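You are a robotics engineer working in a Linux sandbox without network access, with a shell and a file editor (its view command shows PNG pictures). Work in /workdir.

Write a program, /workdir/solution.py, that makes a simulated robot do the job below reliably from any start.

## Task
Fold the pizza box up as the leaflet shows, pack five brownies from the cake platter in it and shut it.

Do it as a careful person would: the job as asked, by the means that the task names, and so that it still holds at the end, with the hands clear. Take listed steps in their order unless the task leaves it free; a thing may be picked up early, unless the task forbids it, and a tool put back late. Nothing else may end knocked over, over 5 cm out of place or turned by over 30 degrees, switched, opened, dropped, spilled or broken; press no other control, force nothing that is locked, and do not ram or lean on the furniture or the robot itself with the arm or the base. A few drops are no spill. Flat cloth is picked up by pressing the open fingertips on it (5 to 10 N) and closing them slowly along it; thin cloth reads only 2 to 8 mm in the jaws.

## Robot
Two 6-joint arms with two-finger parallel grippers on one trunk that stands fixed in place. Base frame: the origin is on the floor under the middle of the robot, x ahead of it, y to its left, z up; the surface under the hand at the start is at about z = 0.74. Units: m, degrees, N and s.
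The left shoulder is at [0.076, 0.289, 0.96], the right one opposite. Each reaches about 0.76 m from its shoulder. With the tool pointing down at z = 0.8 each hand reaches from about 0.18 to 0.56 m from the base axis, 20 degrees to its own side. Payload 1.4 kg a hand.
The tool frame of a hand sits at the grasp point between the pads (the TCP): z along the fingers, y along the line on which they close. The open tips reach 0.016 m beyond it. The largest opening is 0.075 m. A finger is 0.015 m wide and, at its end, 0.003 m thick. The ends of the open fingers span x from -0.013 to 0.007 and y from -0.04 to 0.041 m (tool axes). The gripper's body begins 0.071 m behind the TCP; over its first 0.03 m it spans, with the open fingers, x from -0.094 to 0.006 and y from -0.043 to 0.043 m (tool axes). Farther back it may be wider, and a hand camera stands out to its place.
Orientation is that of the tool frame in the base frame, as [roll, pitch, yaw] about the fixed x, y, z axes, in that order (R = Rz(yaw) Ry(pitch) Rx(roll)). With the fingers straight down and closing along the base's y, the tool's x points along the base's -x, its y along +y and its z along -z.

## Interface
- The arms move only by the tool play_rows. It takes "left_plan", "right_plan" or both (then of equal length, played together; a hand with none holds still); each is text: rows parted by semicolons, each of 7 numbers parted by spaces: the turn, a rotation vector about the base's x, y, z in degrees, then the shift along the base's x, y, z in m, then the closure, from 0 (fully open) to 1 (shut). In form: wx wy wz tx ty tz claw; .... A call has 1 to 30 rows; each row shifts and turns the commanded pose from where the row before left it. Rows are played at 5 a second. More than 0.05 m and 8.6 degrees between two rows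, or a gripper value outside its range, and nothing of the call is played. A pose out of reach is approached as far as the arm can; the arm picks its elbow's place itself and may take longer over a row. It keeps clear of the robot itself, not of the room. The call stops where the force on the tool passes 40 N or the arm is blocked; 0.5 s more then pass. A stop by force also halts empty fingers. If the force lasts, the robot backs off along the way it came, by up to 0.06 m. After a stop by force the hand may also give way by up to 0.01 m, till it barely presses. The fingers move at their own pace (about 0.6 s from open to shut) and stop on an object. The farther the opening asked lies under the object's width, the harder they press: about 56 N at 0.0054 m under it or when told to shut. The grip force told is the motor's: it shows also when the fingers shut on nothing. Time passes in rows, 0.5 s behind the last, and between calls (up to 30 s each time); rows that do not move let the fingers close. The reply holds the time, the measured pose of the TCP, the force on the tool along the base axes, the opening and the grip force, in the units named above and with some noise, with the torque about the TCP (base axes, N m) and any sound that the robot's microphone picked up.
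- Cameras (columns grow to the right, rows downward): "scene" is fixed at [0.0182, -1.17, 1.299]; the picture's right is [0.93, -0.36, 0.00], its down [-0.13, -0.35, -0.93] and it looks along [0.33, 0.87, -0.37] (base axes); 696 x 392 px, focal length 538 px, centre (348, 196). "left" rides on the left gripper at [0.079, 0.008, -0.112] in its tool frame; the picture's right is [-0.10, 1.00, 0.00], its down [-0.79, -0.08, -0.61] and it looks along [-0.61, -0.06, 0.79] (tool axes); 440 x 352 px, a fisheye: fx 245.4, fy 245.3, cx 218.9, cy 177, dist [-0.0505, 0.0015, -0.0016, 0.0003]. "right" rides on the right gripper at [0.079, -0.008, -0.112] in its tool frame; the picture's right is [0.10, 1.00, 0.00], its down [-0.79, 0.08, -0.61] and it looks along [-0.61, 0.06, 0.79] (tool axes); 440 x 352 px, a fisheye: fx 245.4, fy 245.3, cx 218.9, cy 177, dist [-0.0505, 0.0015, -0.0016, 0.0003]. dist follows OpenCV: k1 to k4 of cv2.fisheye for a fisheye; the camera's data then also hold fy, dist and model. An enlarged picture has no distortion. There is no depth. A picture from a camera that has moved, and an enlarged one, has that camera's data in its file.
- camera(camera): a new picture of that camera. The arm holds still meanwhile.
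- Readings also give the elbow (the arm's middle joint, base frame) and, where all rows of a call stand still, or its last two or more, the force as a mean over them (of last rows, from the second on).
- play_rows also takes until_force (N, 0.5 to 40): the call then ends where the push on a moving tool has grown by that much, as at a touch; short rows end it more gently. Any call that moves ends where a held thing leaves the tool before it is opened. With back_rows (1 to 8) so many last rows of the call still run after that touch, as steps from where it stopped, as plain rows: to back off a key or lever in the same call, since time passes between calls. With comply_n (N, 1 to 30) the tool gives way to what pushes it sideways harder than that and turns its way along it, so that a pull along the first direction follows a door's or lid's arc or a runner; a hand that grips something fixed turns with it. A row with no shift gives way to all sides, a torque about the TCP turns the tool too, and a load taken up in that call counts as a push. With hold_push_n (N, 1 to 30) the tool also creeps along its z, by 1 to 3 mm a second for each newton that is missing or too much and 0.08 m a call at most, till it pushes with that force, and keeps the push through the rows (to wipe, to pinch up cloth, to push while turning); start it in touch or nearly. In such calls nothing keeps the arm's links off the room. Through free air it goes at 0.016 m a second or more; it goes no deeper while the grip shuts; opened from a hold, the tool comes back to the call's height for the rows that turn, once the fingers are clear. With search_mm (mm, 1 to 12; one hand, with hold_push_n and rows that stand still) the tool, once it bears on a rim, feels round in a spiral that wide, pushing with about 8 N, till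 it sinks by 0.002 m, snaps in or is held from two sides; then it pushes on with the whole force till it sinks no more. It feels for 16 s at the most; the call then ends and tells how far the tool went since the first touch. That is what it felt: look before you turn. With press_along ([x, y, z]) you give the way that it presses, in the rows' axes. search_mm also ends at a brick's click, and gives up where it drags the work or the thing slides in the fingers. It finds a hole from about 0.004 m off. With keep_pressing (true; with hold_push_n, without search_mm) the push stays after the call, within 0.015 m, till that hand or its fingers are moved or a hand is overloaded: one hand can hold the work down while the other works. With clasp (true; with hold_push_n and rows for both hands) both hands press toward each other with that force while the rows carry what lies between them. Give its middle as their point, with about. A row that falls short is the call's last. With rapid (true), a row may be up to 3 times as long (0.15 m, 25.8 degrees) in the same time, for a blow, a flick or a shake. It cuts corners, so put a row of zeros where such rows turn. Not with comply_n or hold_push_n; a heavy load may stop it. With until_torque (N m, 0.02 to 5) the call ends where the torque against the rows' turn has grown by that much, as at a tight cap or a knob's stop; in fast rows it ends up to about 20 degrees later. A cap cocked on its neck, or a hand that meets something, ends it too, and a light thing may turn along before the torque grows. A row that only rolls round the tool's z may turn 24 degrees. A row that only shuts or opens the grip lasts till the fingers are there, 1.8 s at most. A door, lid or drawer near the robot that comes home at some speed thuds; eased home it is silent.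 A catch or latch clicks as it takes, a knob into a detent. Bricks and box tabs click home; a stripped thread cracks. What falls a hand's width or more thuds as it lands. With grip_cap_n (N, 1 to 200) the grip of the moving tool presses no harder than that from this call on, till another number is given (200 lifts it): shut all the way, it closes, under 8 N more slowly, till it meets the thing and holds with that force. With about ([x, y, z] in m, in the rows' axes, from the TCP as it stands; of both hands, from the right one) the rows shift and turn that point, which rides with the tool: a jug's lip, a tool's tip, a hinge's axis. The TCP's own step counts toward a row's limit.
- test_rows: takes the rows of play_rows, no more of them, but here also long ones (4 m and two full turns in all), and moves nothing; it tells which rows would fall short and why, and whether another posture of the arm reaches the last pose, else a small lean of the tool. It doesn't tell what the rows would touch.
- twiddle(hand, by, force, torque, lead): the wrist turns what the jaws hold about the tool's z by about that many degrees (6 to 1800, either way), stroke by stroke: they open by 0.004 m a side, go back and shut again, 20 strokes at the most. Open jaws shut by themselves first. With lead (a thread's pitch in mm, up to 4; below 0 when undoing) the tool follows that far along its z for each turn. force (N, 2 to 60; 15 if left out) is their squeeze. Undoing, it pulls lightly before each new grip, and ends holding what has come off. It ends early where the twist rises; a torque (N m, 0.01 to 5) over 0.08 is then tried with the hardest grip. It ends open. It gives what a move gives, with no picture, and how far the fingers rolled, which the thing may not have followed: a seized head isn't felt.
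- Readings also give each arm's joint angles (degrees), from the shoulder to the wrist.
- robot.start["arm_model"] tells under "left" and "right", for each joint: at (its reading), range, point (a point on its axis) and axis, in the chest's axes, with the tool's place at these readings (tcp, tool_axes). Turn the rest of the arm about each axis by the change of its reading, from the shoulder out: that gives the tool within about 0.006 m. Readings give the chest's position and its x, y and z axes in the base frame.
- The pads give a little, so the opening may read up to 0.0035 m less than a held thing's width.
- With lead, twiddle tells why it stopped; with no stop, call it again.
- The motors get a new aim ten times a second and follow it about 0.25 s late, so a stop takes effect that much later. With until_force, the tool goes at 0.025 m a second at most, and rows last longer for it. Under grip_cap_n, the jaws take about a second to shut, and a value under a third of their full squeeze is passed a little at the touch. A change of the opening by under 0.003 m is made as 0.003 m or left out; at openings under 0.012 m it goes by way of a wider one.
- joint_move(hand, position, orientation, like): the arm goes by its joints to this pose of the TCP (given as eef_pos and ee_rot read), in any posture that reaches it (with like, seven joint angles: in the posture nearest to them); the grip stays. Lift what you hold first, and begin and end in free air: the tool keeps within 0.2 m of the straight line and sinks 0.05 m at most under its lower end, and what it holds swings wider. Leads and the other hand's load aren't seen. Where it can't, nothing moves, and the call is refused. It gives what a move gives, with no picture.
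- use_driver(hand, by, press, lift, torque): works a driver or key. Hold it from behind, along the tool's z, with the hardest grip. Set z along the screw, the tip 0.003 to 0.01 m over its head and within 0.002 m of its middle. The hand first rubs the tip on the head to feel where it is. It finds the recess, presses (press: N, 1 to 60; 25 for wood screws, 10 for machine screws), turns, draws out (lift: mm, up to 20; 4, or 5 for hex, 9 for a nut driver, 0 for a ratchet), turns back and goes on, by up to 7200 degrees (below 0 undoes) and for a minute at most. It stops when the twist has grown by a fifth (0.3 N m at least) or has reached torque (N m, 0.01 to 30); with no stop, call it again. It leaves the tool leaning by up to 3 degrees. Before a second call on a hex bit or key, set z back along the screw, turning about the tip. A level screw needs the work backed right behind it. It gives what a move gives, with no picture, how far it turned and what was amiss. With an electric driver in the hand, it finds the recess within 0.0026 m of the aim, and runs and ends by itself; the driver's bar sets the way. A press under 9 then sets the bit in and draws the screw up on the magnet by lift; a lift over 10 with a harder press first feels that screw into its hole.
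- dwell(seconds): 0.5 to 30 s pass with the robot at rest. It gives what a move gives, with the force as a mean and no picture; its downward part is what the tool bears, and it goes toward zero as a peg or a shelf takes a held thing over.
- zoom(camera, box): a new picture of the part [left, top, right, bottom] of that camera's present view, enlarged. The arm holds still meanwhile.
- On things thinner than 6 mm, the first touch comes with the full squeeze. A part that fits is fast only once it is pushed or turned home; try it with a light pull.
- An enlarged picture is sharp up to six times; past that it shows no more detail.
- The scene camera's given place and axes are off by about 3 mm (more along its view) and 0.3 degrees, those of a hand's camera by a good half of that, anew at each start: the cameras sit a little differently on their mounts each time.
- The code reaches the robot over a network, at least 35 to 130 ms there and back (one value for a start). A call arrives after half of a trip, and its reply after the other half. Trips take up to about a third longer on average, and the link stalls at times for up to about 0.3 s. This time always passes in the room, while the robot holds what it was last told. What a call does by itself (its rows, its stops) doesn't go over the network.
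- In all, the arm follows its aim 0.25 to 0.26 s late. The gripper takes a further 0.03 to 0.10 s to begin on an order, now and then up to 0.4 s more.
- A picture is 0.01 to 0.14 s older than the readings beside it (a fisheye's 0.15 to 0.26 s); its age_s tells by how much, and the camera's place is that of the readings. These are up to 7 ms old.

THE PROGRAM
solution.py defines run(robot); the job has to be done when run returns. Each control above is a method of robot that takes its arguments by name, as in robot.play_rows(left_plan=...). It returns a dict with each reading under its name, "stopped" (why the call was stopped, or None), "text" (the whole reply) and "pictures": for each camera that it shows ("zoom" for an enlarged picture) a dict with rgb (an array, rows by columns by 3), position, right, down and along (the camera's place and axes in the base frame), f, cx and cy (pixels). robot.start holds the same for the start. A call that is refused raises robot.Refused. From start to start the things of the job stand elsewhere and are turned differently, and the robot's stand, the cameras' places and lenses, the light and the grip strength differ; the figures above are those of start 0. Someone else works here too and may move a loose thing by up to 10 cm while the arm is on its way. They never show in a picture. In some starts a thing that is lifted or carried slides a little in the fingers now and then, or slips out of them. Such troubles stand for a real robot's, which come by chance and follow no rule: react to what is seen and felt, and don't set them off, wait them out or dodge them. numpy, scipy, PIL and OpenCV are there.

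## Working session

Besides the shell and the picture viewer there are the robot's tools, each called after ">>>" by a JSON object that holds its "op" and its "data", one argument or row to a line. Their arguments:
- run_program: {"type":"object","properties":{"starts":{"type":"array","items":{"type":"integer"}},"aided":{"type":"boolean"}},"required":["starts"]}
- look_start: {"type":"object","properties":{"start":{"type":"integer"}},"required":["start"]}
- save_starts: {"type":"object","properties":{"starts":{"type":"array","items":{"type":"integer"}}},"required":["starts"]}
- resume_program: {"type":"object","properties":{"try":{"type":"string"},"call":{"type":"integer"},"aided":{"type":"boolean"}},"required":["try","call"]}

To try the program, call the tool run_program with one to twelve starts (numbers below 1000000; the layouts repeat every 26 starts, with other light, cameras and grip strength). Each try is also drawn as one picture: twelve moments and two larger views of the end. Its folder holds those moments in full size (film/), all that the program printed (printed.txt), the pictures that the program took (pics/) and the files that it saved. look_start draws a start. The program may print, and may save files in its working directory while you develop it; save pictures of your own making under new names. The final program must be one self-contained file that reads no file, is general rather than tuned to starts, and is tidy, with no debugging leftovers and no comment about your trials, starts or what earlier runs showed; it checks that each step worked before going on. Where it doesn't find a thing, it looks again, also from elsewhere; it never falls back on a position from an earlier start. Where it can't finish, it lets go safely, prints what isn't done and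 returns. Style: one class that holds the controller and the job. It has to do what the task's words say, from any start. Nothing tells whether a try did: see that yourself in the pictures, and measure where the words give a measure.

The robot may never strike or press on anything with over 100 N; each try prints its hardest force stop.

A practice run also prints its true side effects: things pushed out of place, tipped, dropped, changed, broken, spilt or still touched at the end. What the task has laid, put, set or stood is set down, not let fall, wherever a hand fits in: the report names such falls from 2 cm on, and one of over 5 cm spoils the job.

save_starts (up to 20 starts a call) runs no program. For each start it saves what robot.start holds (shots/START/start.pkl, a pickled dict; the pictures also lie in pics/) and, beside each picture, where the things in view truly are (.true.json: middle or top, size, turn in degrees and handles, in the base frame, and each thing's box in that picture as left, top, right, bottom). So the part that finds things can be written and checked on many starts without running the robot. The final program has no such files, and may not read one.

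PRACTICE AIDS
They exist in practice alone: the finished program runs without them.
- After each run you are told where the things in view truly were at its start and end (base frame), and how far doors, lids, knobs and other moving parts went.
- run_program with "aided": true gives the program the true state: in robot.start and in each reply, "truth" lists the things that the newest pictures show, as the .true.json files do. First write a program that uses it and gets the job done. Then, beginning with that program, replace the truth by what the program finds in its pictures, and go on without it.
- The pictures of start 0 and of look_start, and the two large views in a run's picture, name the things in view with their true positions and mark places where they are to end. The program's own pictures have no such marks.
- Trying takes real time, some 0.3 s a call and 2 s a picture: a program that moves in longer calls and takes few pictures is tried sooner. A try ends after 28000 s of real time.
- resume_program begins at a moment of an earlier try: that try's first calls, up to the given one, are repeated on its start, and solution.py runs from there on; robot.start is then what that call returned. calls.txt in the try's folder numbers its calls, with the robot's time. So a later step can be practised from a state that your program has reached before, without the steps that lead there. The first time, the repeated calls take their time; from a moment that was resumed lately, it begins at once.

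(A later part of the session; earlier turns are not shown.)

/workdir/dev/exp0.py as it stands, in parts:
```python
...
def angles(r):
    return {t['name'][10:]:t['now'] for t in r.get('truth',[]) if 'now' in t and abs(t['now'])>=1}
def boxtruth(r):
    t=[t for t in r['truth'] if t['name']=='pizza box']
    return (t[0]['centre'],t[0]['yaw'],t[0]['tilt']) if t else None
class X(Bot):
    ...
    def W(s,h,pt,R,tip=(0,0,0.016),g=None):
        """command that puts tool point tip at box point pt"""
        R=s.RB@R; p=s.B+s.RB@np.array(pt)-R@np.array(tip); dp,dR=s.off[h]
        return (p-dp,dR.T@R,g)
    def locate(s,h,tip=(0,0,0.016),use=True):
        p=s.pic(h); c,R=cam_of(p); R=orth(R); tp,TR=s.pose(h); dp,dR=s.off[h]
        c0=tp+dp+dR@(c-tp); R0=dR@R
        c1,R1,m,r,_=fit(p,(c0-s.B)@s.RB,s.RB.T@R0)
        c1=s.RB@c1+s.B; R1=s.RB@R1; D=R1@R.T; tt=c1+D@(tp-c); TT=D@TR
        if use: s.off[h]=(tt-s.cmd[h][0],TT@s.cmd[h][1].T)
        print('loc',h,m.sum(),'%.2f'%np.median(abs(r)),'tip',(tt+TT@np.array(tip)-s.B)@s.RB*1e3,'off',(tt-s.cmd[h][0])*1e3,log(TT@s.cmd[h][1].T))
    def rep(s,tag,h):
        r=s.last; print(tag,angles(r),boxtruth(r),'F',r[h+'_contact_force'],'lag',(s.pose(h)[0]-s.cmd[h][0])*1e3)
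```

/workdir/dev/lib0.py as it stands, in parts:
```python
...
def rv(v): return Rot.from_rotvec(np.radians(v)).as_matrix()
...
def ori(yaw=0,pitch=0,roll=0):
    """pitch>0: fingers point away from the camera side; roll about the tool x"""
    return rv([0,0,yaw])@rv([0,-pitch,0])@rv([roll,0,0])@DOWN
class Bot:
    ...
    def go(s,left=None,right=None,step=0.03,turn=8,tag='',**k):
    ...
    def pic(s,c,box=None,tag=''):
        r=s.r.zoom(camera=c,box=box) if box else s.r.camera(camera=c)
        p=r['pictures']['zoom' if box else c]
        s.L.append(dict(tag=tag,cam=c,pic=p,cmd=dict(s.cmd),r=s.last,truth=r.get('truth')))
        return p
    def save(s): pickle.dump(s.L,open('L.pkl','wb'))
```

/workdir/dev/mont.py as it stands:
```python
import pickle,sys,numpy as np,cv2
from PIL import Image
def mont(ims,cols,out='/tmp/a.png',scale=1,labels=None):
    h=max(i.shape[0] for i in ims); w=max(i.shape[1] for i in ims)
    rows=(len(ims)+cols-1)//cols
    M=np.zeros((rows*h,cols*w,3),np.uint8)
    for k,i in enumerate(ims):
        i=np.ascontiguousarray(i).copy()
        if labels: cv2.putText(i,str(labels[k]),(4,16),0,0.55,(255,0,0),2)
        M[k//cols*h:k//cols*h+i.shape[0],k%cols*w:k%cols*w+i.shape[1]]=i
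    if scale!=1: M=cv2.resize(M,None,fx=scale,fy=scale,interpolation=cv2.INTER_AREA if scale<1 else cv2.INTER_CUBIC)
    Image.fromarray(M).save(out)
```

```bash
cd /workdir; cat > /tmp/e.py <<'EOF'
def run(robot):
    b=X(robot)
    Rr=rv([0,-10,0])@ori(90); tip=(0,0.0375,0.016)
    Rl=ori(0)
    b.go(left=[b.W('left',[0.03,0.08,0.04],Rl,g=1)],right=[b.W('right',[-0.165,-0.08,0.035],Rr,tip,0)],step=0.04)
    b.locate('left'); b.locate('right',tip)
    b.go(left=[b.W('left',[0.03,0.06,-0.03],Rl)],right=[b.W('right',[-0.158,-0.08,-0.004],Rr,tip)],step=0.015)
    b.rep('down','left'); b.rep('down','right'); b.locate('right',tip,False)
    b.go(right=[b.W('right',[-0.120,-0.08,-0.003],Rr,tip)],step=0.01); b.rep('push','right'); b.locate('right',tip,False)
    b.pic('right',[120,110,220,190])
    for x,z in ((-0.12,0.008),(-0.118,0.016),(-0.113,0.026),(-0.104,0.035),(-0.094,0.04),(-0.16,0.04)):
        b.go(right=[b.W('right',[x,-0.08,z],Rr,tip)],step=0.005 if x>-0.15 else 0.02); b.rep('arc%.3f'%z,'right'); b.pic('right')
    b.save()
EOF
cat dev/lib0.py dev/vis0.py dev/exp0.py /tmp/e.py > solution.py
```

```text
(no output)
```

>>> {"op": "run_program", "data": {
  "starts": [5],
  "aided": true
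}}

```text
start 5: the program ran to its end; ended at 14 s after 20 calls; force stops 0; side effects: bake box is still touched; picture: runs/008_start5/film.png
truly, at the start (base frame, m): pizza box middle [0.426, -0.003, 0.741], turned -179.0 degrees; brownie middle [0.616, 0.11, 0.757], turned -87.0 degrees; pizza box inside top [0.426, -0.005, 0.743], turned -179.0 degrees; brownie middle [0.616, -0.122, 0.757], turned -88.0 degrees; brownie middle [0.615, -0.2, 0.757], turned -87.0 degrees; brownie middle [0.614, 0.033, 0.757], turned -92.0 degrees; brownie middle [0.615, -0.045, 0.757], turned -91.0 degrees; pizza box right back ear middle [0.307, -0.133, 0.741], turned to 0.0 degrees (shut 90.0, open 0.0); pizza box right front ear middle [0.3, 0.121, 0.741], turned to -0.0 degrees (shut 90.0, open 0.0); pizza box right lid wing middle [0.32, -0.259, 0.741], turned to 0.0 degrees (shut 90.0, open 0.0); pizza box right side middle [0.303, -0.006, 0.741], turned to 0.0 degrees (shut 90.0, open 0.0); pizza box back wall middle [0.429, -0.13, 0.741], turned to -0.0 degrees (shut 90.0, open 0.0); pizza box lid middle [0.432, -0.252, 0.741], turned to 0.0 degrees (shut 90.0, open 0.0); pizza box front wall middle [0.422, 0.124, 0.741], turned to -0.0 degrees (shut 90.0, open 0.0); pizza box wall top middle [0.422, 0.153, 0.741], turned to -0.0 degrees (shut 90.0, open 0.0); pizza box inner wall middle [0.421, 0.181, 0.741], turned to 0.0 degrees (shut 90.0, open 0.0)
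truly, at the end (base frame, m): pizza box middle [0.43, -0.006, 0.741], turned -177.0 degrees; brownie middle [0.616, 0.11, 0.757], turned -87.0 degrees; pizza box inside top [0.43, -0.008, 0.743], turned -177.0 degrees; brownie middle [0.616, -0.122, 0.757], turned -88.0 degrees; brownie middle [0.615, -0.2, 0.757], turned -87.0 degrees; brownie middle [0.614, 0.033, 0.757], turned -92.0 degrees; brownie middle [0.615, -0.045, 0.757], turned -91.0 degrees; pizza box front wall middle [0.422, 0.121, 0.742], turned to 0.0 degrees (shut 90.0, open 0.0); pizza box right back ear middle [0.316, -0.14, 0.742], turned to 0.0 degrees (shut 90.0, open 0.0); pizza box wall top middle [0.421, 0.15, 0.742], turned to -0.0 degrees (shut 90.0, open 0.0); pizza box right side middle [0.308, -0.013, 0.742], turned to 0.0 degrees (shut 90.0, open 0.0); pizza box left front ear middle [0.544, 0.129, 0.742], turned to 0.0 degrees (shut 90.0, open 0.0); pizza box inner wall middle [0.419, 0.178, 0.742], turned to -0.0 degrees (shut 90.0, open 0.0); pizza box left side middle [0.552, 0.001, 0.742], turned to 0.0 degrees (shut 90.0, open 0.0); pizza box back wall middle [0.438, -0.133, 0.741], turned to -0.0 degrees (shut 90.0, open 0.0); pizza box right front ear middle [0.3, 0.114, 0.742], turned to 0.0 degrees (shut 90.0, open 0.0)
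truly, parts that move: pizza box right back ear turns from 90 (shut) to 0 (open) degrees: 0 at the start, 0 to 0 on the way, 0 at the end; pizza box right front ear turns from 90 (shut) to 0 (open) degrees: -0 at the start, -0 to -0 on the way, 0 at the end; pizza box right lid wing turns from 90 (shut) to 0 (open) degrees: 0 at the start, 0 to 0 on the way, 0 at the end; pizza box right side turns from 90 (shut) to 0 (open) degrees: 0 at the start, 0 to 0.1 on the way, 0 at the end; pizza box back wall turns from 90 (shut) to 0 (open) degrees: -0 at the start, -0 to -0 on the way, -0 at the end; pizza box lid turns from 90 (shut) to 0 (open) degrees: 0 at the start, 0 to 0 on the way, 0 at the end; pizza box front wall turns from 90 (shut) to 0 (open) degrees: -0 at the start, -0 to -0 on the way, 0 at the end; pizza box wall top turns from 90 (shut) to 0 (open) degrees: -0 at the start, -0 to -0 on the way, -0 at the end
loc left 140 0.16 tip [36.4 88.2 31.8] off [ 6.4  9.2 -8.2] [-3.1  0.6  0.4]
loc right 184 0.10 tip [-161.6  -86.4   35.2] off [ 3.8 -7.1 -0.1] [-0.8  0.6 -1.8]
down {} ([0.426, -0.004, 0.741], -179.0, 0) F [-2.7, 3.7, 6.5] lag [ 1.6  9.5 24.4]
down {} ([0.426, -0.004, 0.741], -179.0, 0) F [-0.3, 1.7, 4.1] lag [1.5 1.3 5.8]
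loc right 102 0.07 tip [-157.3  -80.7   -2.4] off [ 4.5 -7.5  1.5] [-1.1  0.6 -1.6]
push {} ([0.426, -0.004, 0.741], -179.0, 0) F [-5.6, 0.2, 5.8] lag [-26.   -2.4   0.6]
loc right 91 0.09 tip [-152.6  -82.    -3.4] off [-27.   -8.5  -3.6] [-1.7  5.6 -0.4]
arc0.008 {} ([0.429, -0.005, 0.742], -177.0, 0) F [-1.8, -1.0, -1.3] lag [-17.   -7.   -7.3]
arc0.016 {} ([0.43, -0.006, 0.741], -177.0, 0) F [-1.0, -0.8, 0.6] lag [-9.1 -4.2 -7.9]
arc0.026 {} ([0.43, -0.006, 0.741], -177.0, 0) F [0.0, 0.3, -0.4] lag [-6.4 -0.6 -7.9]
arc0.035 {} ([0.43, -0.006, 0.741], -177.0, 0) F [-0.1, -1.0, -1.1] lag [-4.7  0.9 -6.8]
arc0.040 {} ([0.43, -0.006, 0.741], -177.0, 0) F [-0.7, 0.2, 0.1] lag [-5.  -0.1 -4.7]
arc0.040 {} ([0.43, -0.006, 0.741], -177.0, 0) F [1.5, 0.3, 0.6] lag [ 0.2 -1.6 -2.4]
```

```bash
cd /workdir; cat > dev/show.py <<'EOF'
import sys,glob; sys.path.insert(0,'/workdir/dev')
from mont import *
d=sorted(glob.glob('/workdir/runs/*'))[-1] if sys.argv[1]=='last' else glob.glob('/workdir/runs/%s*'%sys.argv[1])[0]
L=[e for e in pickle.load(open(d+'/L.pkl','rb')) if 'pic' in e]
idx=eval('list(range(len(L)))[%s]'%sys.argv[2]) if ':' in sys.argv[2] else eval('[%s]'%sys.argv[2])
mont([L[i]['pic']['rgb'] for i in idx],int(sys.argv[3]) if len(sys.argv)>3 else 4,scale=float(sys.argv[4]) if len(sys.argv)>4 else 0.8,labels=['%d %s'%(i,L[i]['tag']) for i in idx])
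EOF
python3 dev/show.py last 2:10
```

```text
(no output)
```

View /tmp/a.png

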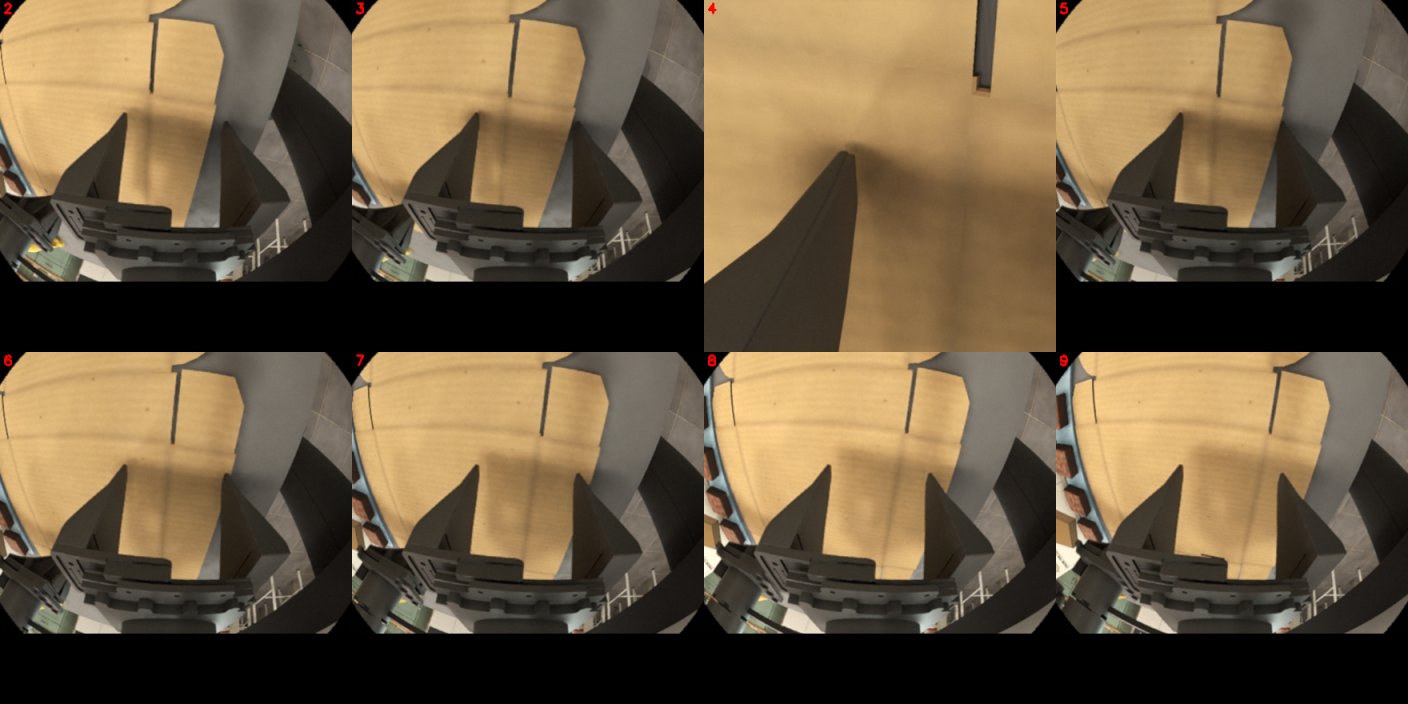

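```bash
cd /workdir; cat > /tmp/e.py <<'EOF'
def run(robot):
    b=X(robot)
    R0=ori(90); tip=(0,-0.0375,0.016); h='right'
    b.go(left=[([0.3,0.3,0.95],ori())],right=[b.W(h,[-0.078,0,0.03],R0,tip,0)],step=0.04)
    b.locate(h,tip)
    b.go(right=[b.W(h,[-0.078,0,-0.035],R0,tip)],step=0.015)
    b.rep('down',h); b.locate(h,tip,False)
    b.go(right=[(None,None,1)]*4,grip_cap_n=6); b.rep('shut',h); print(b.last['right_grip_width'],b.last['right_gripper_force'])
    b.locate(h,tip,False)
    tip=(0,-b.last['right_grip_width']/2,0.016)
    for a in (10,20,30,40):
        b.go(right=[b.W(h,[-0.082,0,-0.035],rv([0,a,0])@R0,tip)],turn=4); b.rep('roll%d'%a,h); print(b.last['right_grip_width'],b.last['right_gripper_force']); b.pic(h)
    b.go(right=[(None,None,0)]*3); b.rep('open',h); b.pic(h)
    b.go(right=[b.W(h,[-0.07,0,0.08],rv([0,20,0])@R0,tip)]); b.rep('up',h); b.pic(h)
    b.last=robot.dwell(seconds=3); b.rep('dwell',h)
    b.save()
EOF
cat dev/lib0.py dev/vis0.py dev/exp0.py /tmp/e.py > solution.py
```

```text
(no output)
```

>>> {"op": "run_program", "data": {
  "starts": [5],
  "aided": true
}}

```text
start 5: the program ran to its end; ended at 23 s after 19 calls; force stops 0; side effects: none; picture: runs/009_start5/film.png
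truly, at the start (base frame, m): pizza box middle [0.426, -0.003, 0.741], turned -179.0 degrees; brownie middle [0.616, 0.11, 0.757], turned -87.0 degrees; pizza box inside top [0.426, -0.005, 0.743], turned -179.0 degrees; brownie middle [0.616, -0.122, 0.757], turned -88.0 degrees; brownie middle [0.615, -0.2, 0.757], turned -87.0 degrees; brownie middle [0.614, 0.033, 0.757], turned -92.0 degrees; brownie middle [0.615, -0.045, 0.757], turned -91.0 degrees; pizza box right back ear middle [0.307, -0.133, 0.741], turned to 0.0 degrees (shut 90.0, open 0.0); pizza box right front ear middle [0.3, 0.121, 0.741], turned to -0.0 degrees (shut 90.0, open 0.0); pizza box right lid wing middle [0.32, -0.259, 0.741], turned to 0.0 degrees (shut 90.0, open 0.0); pizza box right side middle [0.303, -0.006, 0.741], turned to 0.0 degrees (shut 90.0, open 0.0); pizza box back wall middle [0.429, -0.13, 0.741], turned to -0.0 degrees (shut 90.0, open 0.0); pizza box lid middle [0.432, -0.252, 0.741], turned to 0.0 degrees (shut 90.0, open 0.0); pizza box front wall middle [0.422, 0.124, 0.741], turned to -0.0 degrees (shut 90.0, open 0.0); pizza box wall top middle [0.422, 0.153, 0.741], turned to -0.0 degrees (shut 90.0, open 0.0); pizza box inner wall middle [0.421, 0.181, 0.741], turned to 0.0 degrees (shut 90.0, open 0.0)
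truly, at the end (base frame, m): pizza box middle [0.444, 0.018, 0.741], turned 179.0 degrees; brownie middle [0.625, 0.111, 0.757], turned -88.0 degrees; pizza box inside top [0.444, 0.016, 0.743], turned 179.0 degrees; brownie middle [0.621, -0.122, 0.757], turned -89.0 degrees; brownie middle [0.619, -0.199, 0.757], turned -88.0 degrees; brownie middle [0.622, 0.033, 0.757], turned -93.0 degrees; brownie middle [0.622, -0.044, 0.757], turned -92.0 degrees; pizza box right side middle [0.322, 0.019, 0.742], turned to 0.1 degrees (shut 90.0, open 0.0); pizza box right back ear middle [0.321, -0.107, 0.742], turned to 0.2 degrees (shut 90.0, open 0.0); pizza box right front ear middle [0.324, 0.147, 0.742], turned to 0.1 degrees (shut 90.0, open 0.0); pizza box back wall middle [0.443, -0.11, 0.741], turned to -0.0 degrees (shut 90.0, open 0.0); pizza box front wall middle [0.446, 0.145, 0.742], turned to 0.2 degrees (shut 90.0, open 0.0); pizza box wall top middle [0.446, 0.174, 0.742], turned to 0.0 degrees (shut 90.0, open 0.0); pizza box right lid wing middle [0.329, -0.234, 0.742], turned to 0.0 degrees (shut 90.0, open 0.0); pizza box inner wall middle [0.447, 0.202, 0.742], turned to -0.0 degrees (shut 90.0, open 0.0); pizza box left side middle [0.567, 0.016, 0.742], turned to 0.5 degrees (shut 90.0, open 0.0)
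truly, parts that move: pizza box right back ear turns from 90 (shut) to 0 (open) degrees: 0 at the start, 0 to 0.2 on the way, 0.2 at the end; pizza box right front ear turns from 90 (shut) to 0 (open) degrees: -0 at the start, -0 to 0.1 on the way, 0.1 at the end; pizza box right lid wing turns from 90 (shut) to 0 (open) degrees: 0 at the start, 0 to 0 on the way, 0 at the end; pizza box right side turns from 90 (shut) to 0 (open) degrees: 0 at the start, 0 to 0.1 on the way, 0.1 at the end; pizza box back wall turns from 90 (shut) to 0 (open) degrees: -0 at the start, -0 to -0 on the way, -0 at the end; pizza box lid turns from 90 (shut) to 0 (open) degrees: 0 at the start, 0 to 0 on the way, 0 at the end; pizza box front wall turns from 90 (shut) to 0 (open) degrees: -0 at the start, -0 to 0.2 on the way, 0.2 at the end; pizza box wall top turns from 90 (shut) to 0 (open) degrees: -0 at the start, -0 to -0 on the way, 0 at the end
loc right 109 0.05 tip [-75.4 -15.9  32.8] off [  3.2 -13.1   3.6] [-1.8  1.3 -3.5]
down {} ([0.426, -0.003, 0.742], -179.0, 0) F [0.3, -1.1, 19.6] lag [ 4.8 -3.1 41.3]
loc right 98 0.12 tip [-70.5  -0.2   2.2] off [ 10.7 -13.7  40.7] [-2.3  1.1 -2.5]
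shut {} ([0.426, -0.003, 0.741], -179.0, 0) F [-2.6, -2.1, 19.2] lag [ 0.  -3.3 40.8]
0.0535 3.8
loc right 76 0.13 tip [-77.5  -0.6   2.2] off [  3.7 -14.7  40.5] [-3.7  0.6 -1.3]
roll10 {} ([0.426, -0.003, 0.741], -179.0, 0) F [-2.6, -2.1, 15.1] lag [-0.4 -3.8 39.1]
0.0394 0.1
roll20 {} ([0.425, -0.003, 0.741], -178.0, 0) F [0.3, -1.9, 10.9] lag [ 5.1 -2.1 34.7]
0.0197 0.1
roll30 {} ([0.423, -0.002, 0.741], -178.0, 0) F [0.6, -1.8, 8.1] lag [ 7.1 -1.7 27.7]
0.0 28.4
roll40 {} ([0.433, 0.011, 0.741], -179.0, 0) F [-7.3, -9.5, 16.6] lag [14.1 13.9 25.7]
0.0 29.1
open {} ([0.446, 0.022, 0.741], 179.0, 0) F [-11.6, -10.3, 22.2] lag [11.3 30.4 42.2]
up {} ([0.444, 0.018, 0.741], 179.0, 0) F [2.0, 1.1, -0.8] lag [-3.2 -1.4 -2.8]
dwell {} ([0.444, 0.018, 0.741], 179.0, 0) F [0.3, 1.4, 0.4] lag [-4.6 -2.6 -3.8]
```

```bash
cd /workdir; python3 dev/show.py last 1:9
```

```text
(no output)
```

View /tmp/a.png

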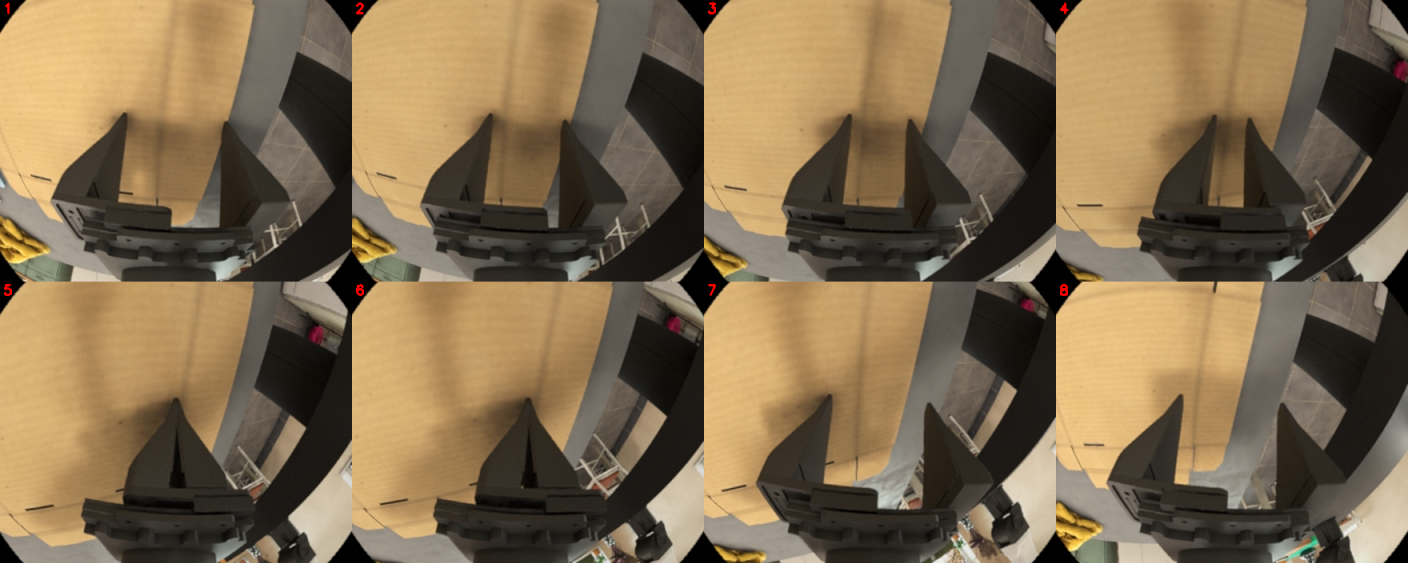

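```bash
cd /workdir; cat > /tmp/e.py <<'EOF'
def run(robot):
    b=X(robot)
    R0=rv([0,-3,0])@ori(90); h='right'
    def st(t): b.rep(t,h); print('   grip',b.last['right_grip_width'],b.last['right_gripper_force'])
    tip=(0,-0.0375,0.016)
    b.go(left=[([0.3,0.3,0.95],ori())],right=[b.W(h,[-0.088,-0.06,0.025],R0,tip,0)],step=0.04)
    b.locate(h,tip)
    b.go(right=[b.W(h,[-0.088,-0.06,-0.028],R0,tip)],step=0.015)
    st('down'); b.locate(h,tip,False)
    b.go(right=[(None,None,1)]*2,grip_cap_n=7); st('shut')
    b.locate(h,tip,False)
    b.pic(h,[230,110,320,190])
    w=b.last['right_grip_width']; tip=(0,-w/2,0.016); x=-0.088-(0.0375-w/2)*0
    for a in (5,10,17,25):
        b.go(right=[b.W(h,[x,-0.06,-0.028],rv([0,a,0])@R0,tip)],turn=3); st('roll%d'%a); b.pic(h)
    b.go(right=[(None,None,0)]*2); st('open'); b.pic(h)
    b.go(right=[b.W(h,[-0.08,-0.06,0.08],rv([0,10,0])@R0,tip)]); b.rep('up',h)
    b.save()
EOF
cat dev/lib0.py dev/vis0.py dev/exp0.py /tmp/e.py > solution.py
```

```text
(no output)
```

>>> {"op": "run_program", "data": {
  "starts": [5],
  "aided": true
}}

```text
start 5: the program ran to its end; ended at 19 s after 18 calls; force stops 0; side effects: none; picture: runs/010_start5/film.png
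truly, at the start (base frame, m): pizza box middle [0.426, -0.003, 0.741], turned -179.0 degrees; brownie middle [0.616, 0.11, 0.757], turned -87.0 degrees; pizza box inside top [0.426, -0.005, 0.743], turned -179.0 degrees; brownie middle [0.616, -0.122, 0.757], turned -88.0 degrees; brownie middle [0.615, -0.2, 0.757], turned -87.0 degrees; brownie middle [0.614, 0.033, 0.757], turned -92.0 degrees; brownie middle [0.615, -0.045, 0.757], turned -91.0 degrees; pizza box right back ear middle [0.307, -0.133, 0.741], turned to 0.0 degrees (shut 90.0, open 0.0); pizza box right front ear middle [0.3, 0.121, 0.741], turned to -0.0 degrees (shut 90.0, open 0.0); pizza box right lid wing middle [0.32, -0.259, 0.741], turned to 0.0 degrees (shut 90.0, open 0.0); pizza box right side middle [0.303, -0.006, 0.741], turned to 0.0 degrees (shut 90.0, open 0.0); pizza box back wall middle [0.429, -0.13, 0.741], turned to -0.0 degrees (shut 90.0, open 0.0); pizza box lid middle [0.432, -0.252, 0.741], turned to 0.0 degrees (shut 90.0, open 0.0); pizza box front wall middle [0.422, 0.124, 0.741], turned to -0.0 degrees (shut 90.0, open 0.0); pizza box wall top middle [0.422, 0.153, 0.741], turned to -0.0 degrees (shut 90.0, open 0.0); pizza box inner wall middle [0.421, 0.181, 0.741], turned to 0.0 degrees (shut 90.0, open 0.0)
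truly, at the end (base frame, m): pizza box middle [0.427, -0.002, 0.742], turned -178.0 degrees; brownie middle [0.616, 0.11, 0.757], turned -87.0 degrees; pizza box inside top [0.427, -0.004, 0.743], turned -178.0 degrees; brownie middle [0.616, -0.122, 0.757], turned -88.0 degrees; brownie middle [0.615, -0.2, 0.757], turned -87.0 degrees; brownie middle [0.614, 0.033, 0.757], turned -92.0 degrees; brownie middle [0.615, -0.045, 0.757], turned -91.0 degrees; pizza box right side middle [0.305, -0.006, 0.742], turned to 0.0 degrees (shut 90.0, open 0.0); pizza box right back ear middle [0.309, -0.133, 0.742], turned to 0.0 degrees (shut 90.0, open 0.0); pizza box back wall middle [0.431, -0.129, 0.741], turned to -0.0 degrees (shut 90.0, open 0.0); pizza box right front ear middle [0.3, 0.121, 0.742], turned to 0.0 degrees (shut 90.0, open 0.0); pizza box right lid wing middle [0.323, -0.259, 0.742], turned to 0.0 degrees (shut 90.0, open 0.0); pizza box front wall middle [0.422, 0.125, 0.742], turned to -0.0 degrees (shut 90.0, open 0.0); pizza box lid middle [0.435, -0.251, 0.741], turned to 0.0 degrees (shut 90.0, open 0.0); pizza box left side middle [0.549, 0.002, 0.742], turned to 0.0 degrees (shut 90.0, open 0.0); pizza box left back ear middle [0.553, -0.125, 0.742], turned to 0.0 degrees (shut 90.0, open 0.0)
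truly, parts that move: pizza box right back ear turns from 90 (shut) to 0 (open) degrees: 0 at the start, 0 to 0 on the way, 0 at the end; pizza box right front ear turns from 90 (shut) to 0 (open) degrees: -0 at the start, -0 to -0 on the way, 0 at the end; pizza box right lid wing turns from 90 (shut) to 0 (open) degrees: 0 at the start, 0 to 0 on the way, 0 at the end; pizza box right side turns from 90 (shut) to 0 (open) degrees: 0 at the start, 0 to 11.2 on the way, 0 at the end; pizza box back wall turns from 90 (shut) to 0 (open) degrees: -0 at the start, -0 to -0 on the way, -0 at the end; pizza box lid turns from 90 (shut) to 0 (open) degrees: 0 at the start, 0 to 0 on the way, 0 at the end; pizza box front wall turns from 90 (shut) to 0 (open) degrees: -0 at the start, -0 to -0 on the way, -0 at the end; pizza box wall top turns from 90 (shut) to 0 (open) degrees: -0 at the start, -0 to -0 on the way, 0 at the end
loc right 132 0.08 tip [-82.4 -71.4  32. ] off [ 6.1 -8.8  7.7] [-0.6  1.1 -3.6]
down {} ([0.426, -0.003, 0.741], -179.0, 0) F [-1.1, -2.0, 25.4] lag [ 5.5 -0.1 39.1]
   grip 0.0751 0.1
loc right 106 0.09 tip [-84.1 -60.4   3.7] off [ 10.  -10.1  39.2] [-1.8  0.6 -1.8]
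shut {} ([0.419, -0.003, 0.741], -178.0, 0) F [-3.8, -0.2, 24.6] lag [-0.1 -1.  38. ]
   grip 0.0524 6.0
loc right 84 0.17 tip [-85.2 -59.2  -0.4] off [ 8.8 -8.8 35.1] [-3.1  0.5 -1.4]
roll5 {'right side': 5.8} ([0.419, -0.003, 0.741], -178.0, 0) F [-6.7, 0.0, 20.1] lag [-10.3  -1.9  37.4]
   grip 0.0518 4.6
roll10 {'right side': 11.2} ([0.419, -0.002, 0.741], -178.0, 0) F [-4.5, -0.3, 18.9] lag [-10.7  -2.2  37.2]
   grip 0.0491 15.0
roll17 {} ([0.418, -0.002, 0.741], -178.0, 0) F [-0.7, 0.8, 16.7] lag [-1.4 -1.5 33.8]
   grip 0.0262 0.1
roll25 {} ([0.416, -0.002, 0.741], -178.0, 0) F [0.9, -0.8, 11.9] lag [ 3.8 -0.6 27.7]
   grip 0.003 0.1
open {} ([0.416, -0.002, 0.741], -178.0, 0) F [-3.1, 0.3, 11.9] lag [-23.6  -3.1  42.9]
   grip 0.074 0.1
up {} ([0.427, -0.002, 0.742], -178.0, 0) F [1.7, 2.1, -0.9] lag [-0.2 -1.3 -2.2]
```

```bash
cd /workdir; python3 dev/show.py last 1:9
```

```text
(no output)
```

View /tmp/a.png

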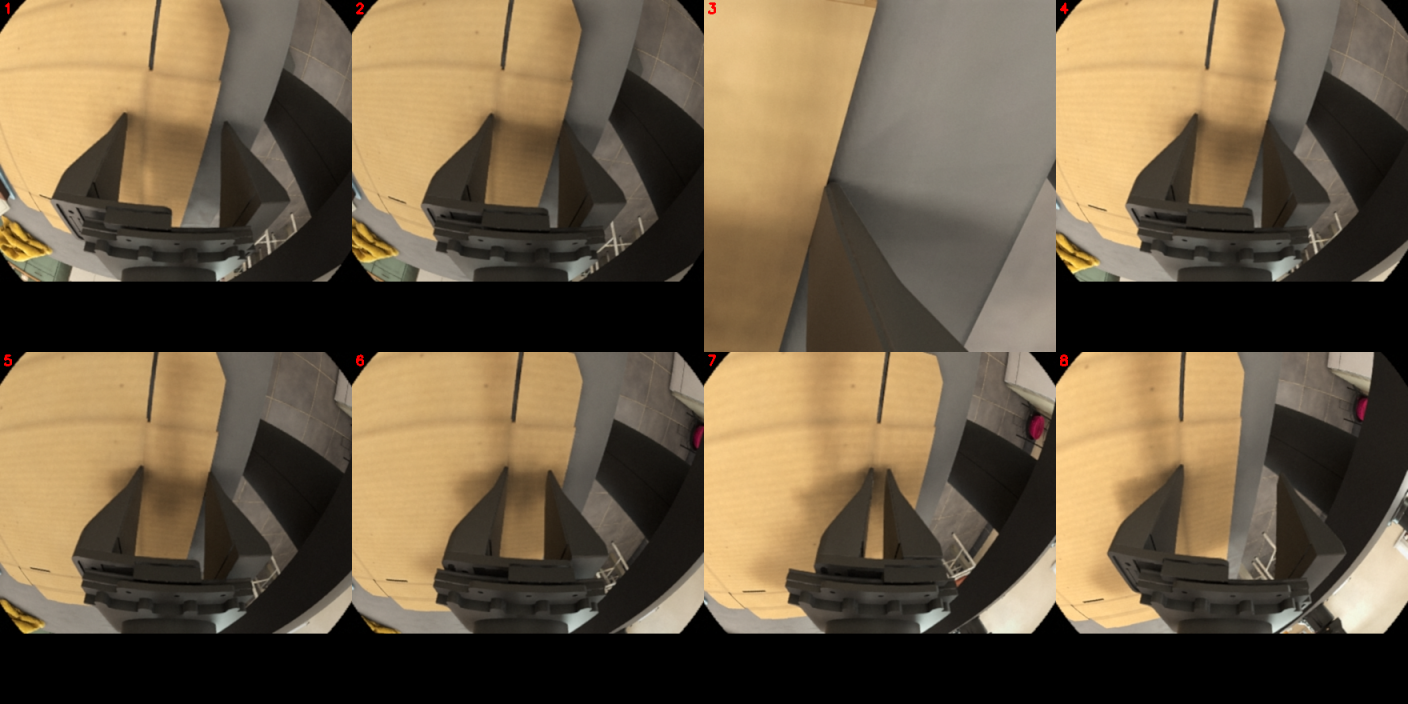

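```bash
cd /workdir
cat > /tmp/e.py <<'EOF'
def run(robot):
    b=X(robot); h='right'
    def st(t): b.rep(t,h); print('   grip',b.last['right_grip_width'],b.last['right_gripper_force'])
    b.go(left=[([0.3,0.3,0.95],ori())])
    for r0,G,depth in ((2,10,-0.035),(5,8,-0.035),(3,15,-0.05)):
        c,y,_=boxtruth(b.last); b.B[:2]=c[:2]; b.RB=rv([0,0,y+180])
        R0=rv([0,r0,0])@ori(90); tip=(0,-0.0375,0.016)
        b.go(right=[b.W(h,[-0.082,-0.06,0.02],R0,tip,0)],step=0.04)
        b.locate(h,tip)
        b.go(right=[b.W(h,[-0.082,-0.06,depth],R0,tip)],step=0.015)
        st('down'); b.locate(h,tip,False)
        b.go(right=[(None,None,1)],grip_cap_n=G); st('shut')
        w=b.last['right_grip_width']; tip=(0,-w/2,0.016)
        if w>0.05:
          for a in (14,28):
            b.go(right=[b.W(h,[-0.082,-0.06,depth],rv([0,a,0])@R0,tip)],turn=5); st('roll%d'%a); b.pic(h)
            if not angles(b.last): break
        b.go(right=[(None,None,0),b.W(h,[-0.075,-0.06,0.05],rv([0,10,0])@R0,tip)]); st('up')
        if angles(b.last): break
    b.pic(h)
    b.save()
EOF
cat dev/lib0.py dev/vis0.py dev/exp0.py /tmp/e.py > solution.py
```

```text
(no output)
```

>>> {"op": "run_program", "data": {
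  "starts": [5],
  "aided": true
}}

```text
start 5: the program ran to its end; ended at 39 s after 24 calls; force stops 0; side effects: none; picture: runs/011_start5/film.png
truly, at the start (base frame, m): pizza box middle [0.426, -0.003, 0.741], turned -179.0 degrees; brownie middle [0.616, 0.11, 0.757], turned -87.0 degrees; pizza box inside top [0.426, -0.005, 0.743], turned -179.0 degrees; brownie middle [0.616, -0.122, 0.757], turned -88.0 degrees; brownie middle [0.615, -0.2, 0.757], turned -87.0 degrees; brownie middle [0.614, 0.033, 0.757], turned -92.0 degrees; brownie middle [0.615, -0.045, 0.757], turned -91.0 degrees; pizza box right back ear middle [0.307, -0.133, 0.741], turned to 0.0 degrees (shut 90.0, open 0.0); pizza box right front ear middle [0.3, 0.121, 0.741], turned to -0.0 degrees (shut 90.0, open 0.0); pizza box right lid wing middle [0.32, -0.259, 0.741], turned to 0.0 degrees (shut 90.0, open 0.0); pizza box right side middle [0.303, -0.006, 0.741], turned to 0.0 degrees (shut 90.0, open 0.0); pizza box back wall middle [0.429, -0.13, 0.741], turned to -0.0 degrees (shut 90.0, open 0.0); pizza box lid middle [0.432, -0.252, 0.741], turned to 0.0 degrees (shut 90.0, open 0.0); pizza box front wall middle [0.422, 0.124, 0.741], turned to -0.0 degrees (shut 90.0, open 0.0); pizza box wall top middle [0.422, 0.153, 0.741], turned to -0.0 degrees (shut 90.0, open 0.0); pizza box inner wall middle [0.421, 0.181, 0.741], turned to 0.0 degrees (shut 90.0, open 0.0)
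truly, at the end (base frame, m): pizza box middle [0.416, -0.001, 0.742], turned -178.0 degrees; brownie middle [0.616, 0.11, 0.757], turned -87.0 degrees; pizza box inside top [0.416, -0.003, 0.743], turned -178.0 degrees; brownie middle [0.616, -0.122, 0.757], turned -88.0 degrees; brownie middle [0.615, -0.2, 0.757], turned -87.0 degrees; brownie middle [0.614, 0.033, 0.757], turned -92.0 degrees; brownie middle [0.615, -0.045, 0.757], turned -91.0 degrees; pizza box right side middle [0.294, -0.004, 0.744], turned to 5.8 degrees (shut 90.0, open 0.0); pizza box right back ear middle [0.298, -0.131, 0.744], turned to 0.4 degrees (shut 90.0, open 0.0); pizza box back wall middle [0.42, -0.128, 0.742], turned to 0.0 degrees (shut 90.0, open 0.0); pizza box right front ear middle [0.291, 0.123, 0.744], turned to 0.0 degrees (shut 90.0, open 0.0); pizza box right lid wing middle [0.311, -0.257, 0.742], turned to 0.0 degrees (shut 90.0, open 0.0); pizza box front wall middle [0.413, 0.126, 0.742], turned to 0.0 degrees (shut 90.0, open 0.0); pizza box lid middle [0.423, -0.25, 0.741], turned to -0.0 degrees (shut 90.0, open 0.0); pizza box left side middle [0.538, 0.002, 0.742], turned to 0.0 degrees (shut 90.0, open 0.0); pizza box left back ear middle [0.542, -0.124, 0.742], turned to 0.0 degrees (shut 90.0, open 0.0)
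truly, parts that move: pizza box right back ear turns from 90 (shut) to 0 (open) degrees: 0 at the start, 0 to 0.4 on the way, 0.4 at the end; pizza box right front ear turns from 90 (shut) to 0 (open) degrees: -0 at the start, -0 to -0 on the way, 0 at the end; pizza box right lid wing turns from 90 (shut) to 0 (open) degrees: 0 at the start, 0 to 0 on the way, 0 at the end; pizza box right side turns from 90 (shut) to 0 (open) degrees: 0 at the start, 0 to 19.1 on the way, 5.8 at the end; pizza box back wall turns from 90 (shut) to 0 (open) degrees: -0 at the start, -0 to -0 on the way, 0 at the end; pizza box lid turns from 90 (shut) to 0 (open) degrees: 0 at the start, 0 to 0 on the way, -0 at the end; pizza box front wall turns from 90 (shut) to 0 (open) degrees: -0 at the start, -0 to -0 on the way, 0 at the end; pizza box wall top turns from 90 (shut) to 0 (open) degrees: -0 at the start, -0 to -0 on the way, -0 at the end
loc right 133 0.09 tip [-76.5 -72.1  24.3] off [ 5.6 -9.6  4.2] [-1.2 -0.2 -3.3]
down {} ([0.426, -0.003, 0.741], -179.0, 0) F [-5.1, -1.7, 22.3] lag [ 7.8 -5.5 39.8]
   grip 0.0745 0.1
loc right 114 0.18 tip [-76.1 -65.3   1.9] off [ 11.4 -14.4  40.5] [-3.6 -1.3 -2.7]
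shut {} ([0.426, -0.003, 0.741], -179.0, 0) F [-0.9, -2.1, 21.0] lag [13.3 -3.9 39.3]
   grip 0.0181 4.8
up {} ([0.422, -0.002, 0.742], -179.0, 0) F [-0.7, -0.3, -0.6] lag [-0.3  0.8  3.8]
   grip 0.0751 0.0
loc right 106 0.12 tip [-80.5 -58.3  13.9] off [ 8.5 -9.2  0.3] [-2.6  3.3 -0.3]
down {} ([0.422, -0.002, 0.741], -179.0, 0) F [-5.1, 0.2, 21.8] lag [ 2.2  0.6 34.7]
   grip 0.0745 0.1
loc right 102 0.15 tip [-85.1 -59.1   0.6] off [ 4.1 -8.  33.5] [-4.1 -0.5 -0.2]
shut {} ([0.422, -0.002, 0.741], -179.0, 0) F [-2.3, 0.6, 22.3] lag [ 8.9  1.5 34. ]
   grip 0.0478 4.5
up {} ([0.42, -0.001, 0.742], -179.0, 0) F [-1.1, -1.0, -0.6] lag [-0.9  0.4 -0. ]
   grip 0.0751 0.1
loc right 125 0.08 tip [-85.2 -61.3  16.9] off [  5.6 -10.4  -2.2] [-2.4  4.2 -0.5]
down {} ([0.421, -0.001, 0.741], -179.0, 0) F [-8.5, -1.4, 28.6] lag [ 2.3  2.  45.8]
   grip 0.0745 0.0
loc right 106 0.10 tip [-81.1 -56.1   3.2] off [ 5.  -6.3 47.9] [-3.  -0.6 -0.7]
shut {} ([0.418, -0.001, 0.741], -178.0, 0) F [-6.5, -1.3, 28.8] lag [ 3.6  2.2 45.5]
   grip 0.0651 10.0
roll14 {'right side': 19.1} ([0.418, -0.001, 0.741], -178.0, 0) F [-4.3, 0.4, 21.9] lag [-0.3  0.9 45.7]
   grip 0.064 10.0
roll28 {'right side': 5.8} ([0.417, -0.001, 0.741], -178.0, 0) F [2.8, 0.5, 14.1] lag [ 5.9  1.9 40.5]
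   grip 0.0389 0.1
up {'right side': 5.8} ([0.416, -0.001, 0.742], -178.0, 0) F [2.2, 0.8, -0.2] lag [ 2.3 -1.2 -1.9]
   grip 0.0751 0.1
```

```bash
cd /workdir; tail -3 runs/011_start5/calls.txt
cat > /tmp/e.py <<'EOF'
def run(robot):
    b=X(robot); h='right'
    def st(t): b.rep(t,h); print('   grip',b.last['right_grip_width'],b.last['right_gripper_force'])
    b.off[h]=(np.array([0.006,-0.009,0.0]),rv([-2.4,0.5,-0.5]))
    def P(rho,w,z=-0.03,x=-0.082,g=None): return b.W(h,[x,-0.03,z],rv([0,rho,0])@ori(90),(0,-w/2,0.016),1-w/0.075 if g is None else g)
    b.go(right=[P(-3,0.075,0.03)]); b.go(right=[P(-3,0.075)],step=0.02); st('down')
    for k in range(3):
        th=np.radians(angles(b.last).get('right side',0)); w=0.014+0.052*np.cos(th)-0.008
        b.go(right=[P(-3,w),P(-3,w),P(22,w-0.004)],turn=6,grip_cap_n=10); st('stroke'); b.pic(h)
        b.go(right=[P(12,0.075),P(-3,0.075)]); st('level')
        if angles(b.last).get('right side',0)>40: break
    b.go(right=[P(0,0.045,-0.02),P(0,0.025,-0.015,-0.086),P(5,0.01,-0.01,-0.09),P(10,0.003,-0.005,-0.094,1)],step=0.005,grip_cap_n=15); st('clamp'); b.pic(h)
    for rho in (10,18):
        b.go(right=[P(rho,0.003,-0.005,-0.094,1)]); st('over')
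        b.go(right=[P(rho,0.04,0.008,-0.076)]*2); st('free')
    b.pic(h)
    b.go(right=[P(0,0.003,0.01,-0.095,1)]*3); st('clamp')
    b.go(right=[P(0,0.003,0.05,-0.095,1)]); st('lift'); b.pic('scene',[230,170,450,300])
    b.go(right=[P(0,0.003,0.10,-0.095,1)]); st('lift'); b.pic('scene',[230,170,450,300])
    b.go(right=[P(0,0.003,0.0,-0.095,1)]); st('down')
    b.go(right=[P(0,0.04,0.01,-0.076),P(0,0.04,0.12,-0.076)]); st('free'); b.pic(h)
    b.last=robot.dwell(seconds=5); st('dwell')
    b.save()
EOF
cat dev/lib0.py dev/vis0.py dev/exp0.py /tmp/e.py > solution.py
```

```text
22 37.1 s camera
23 39.0 s play_rows
24 39.0 s camera
```

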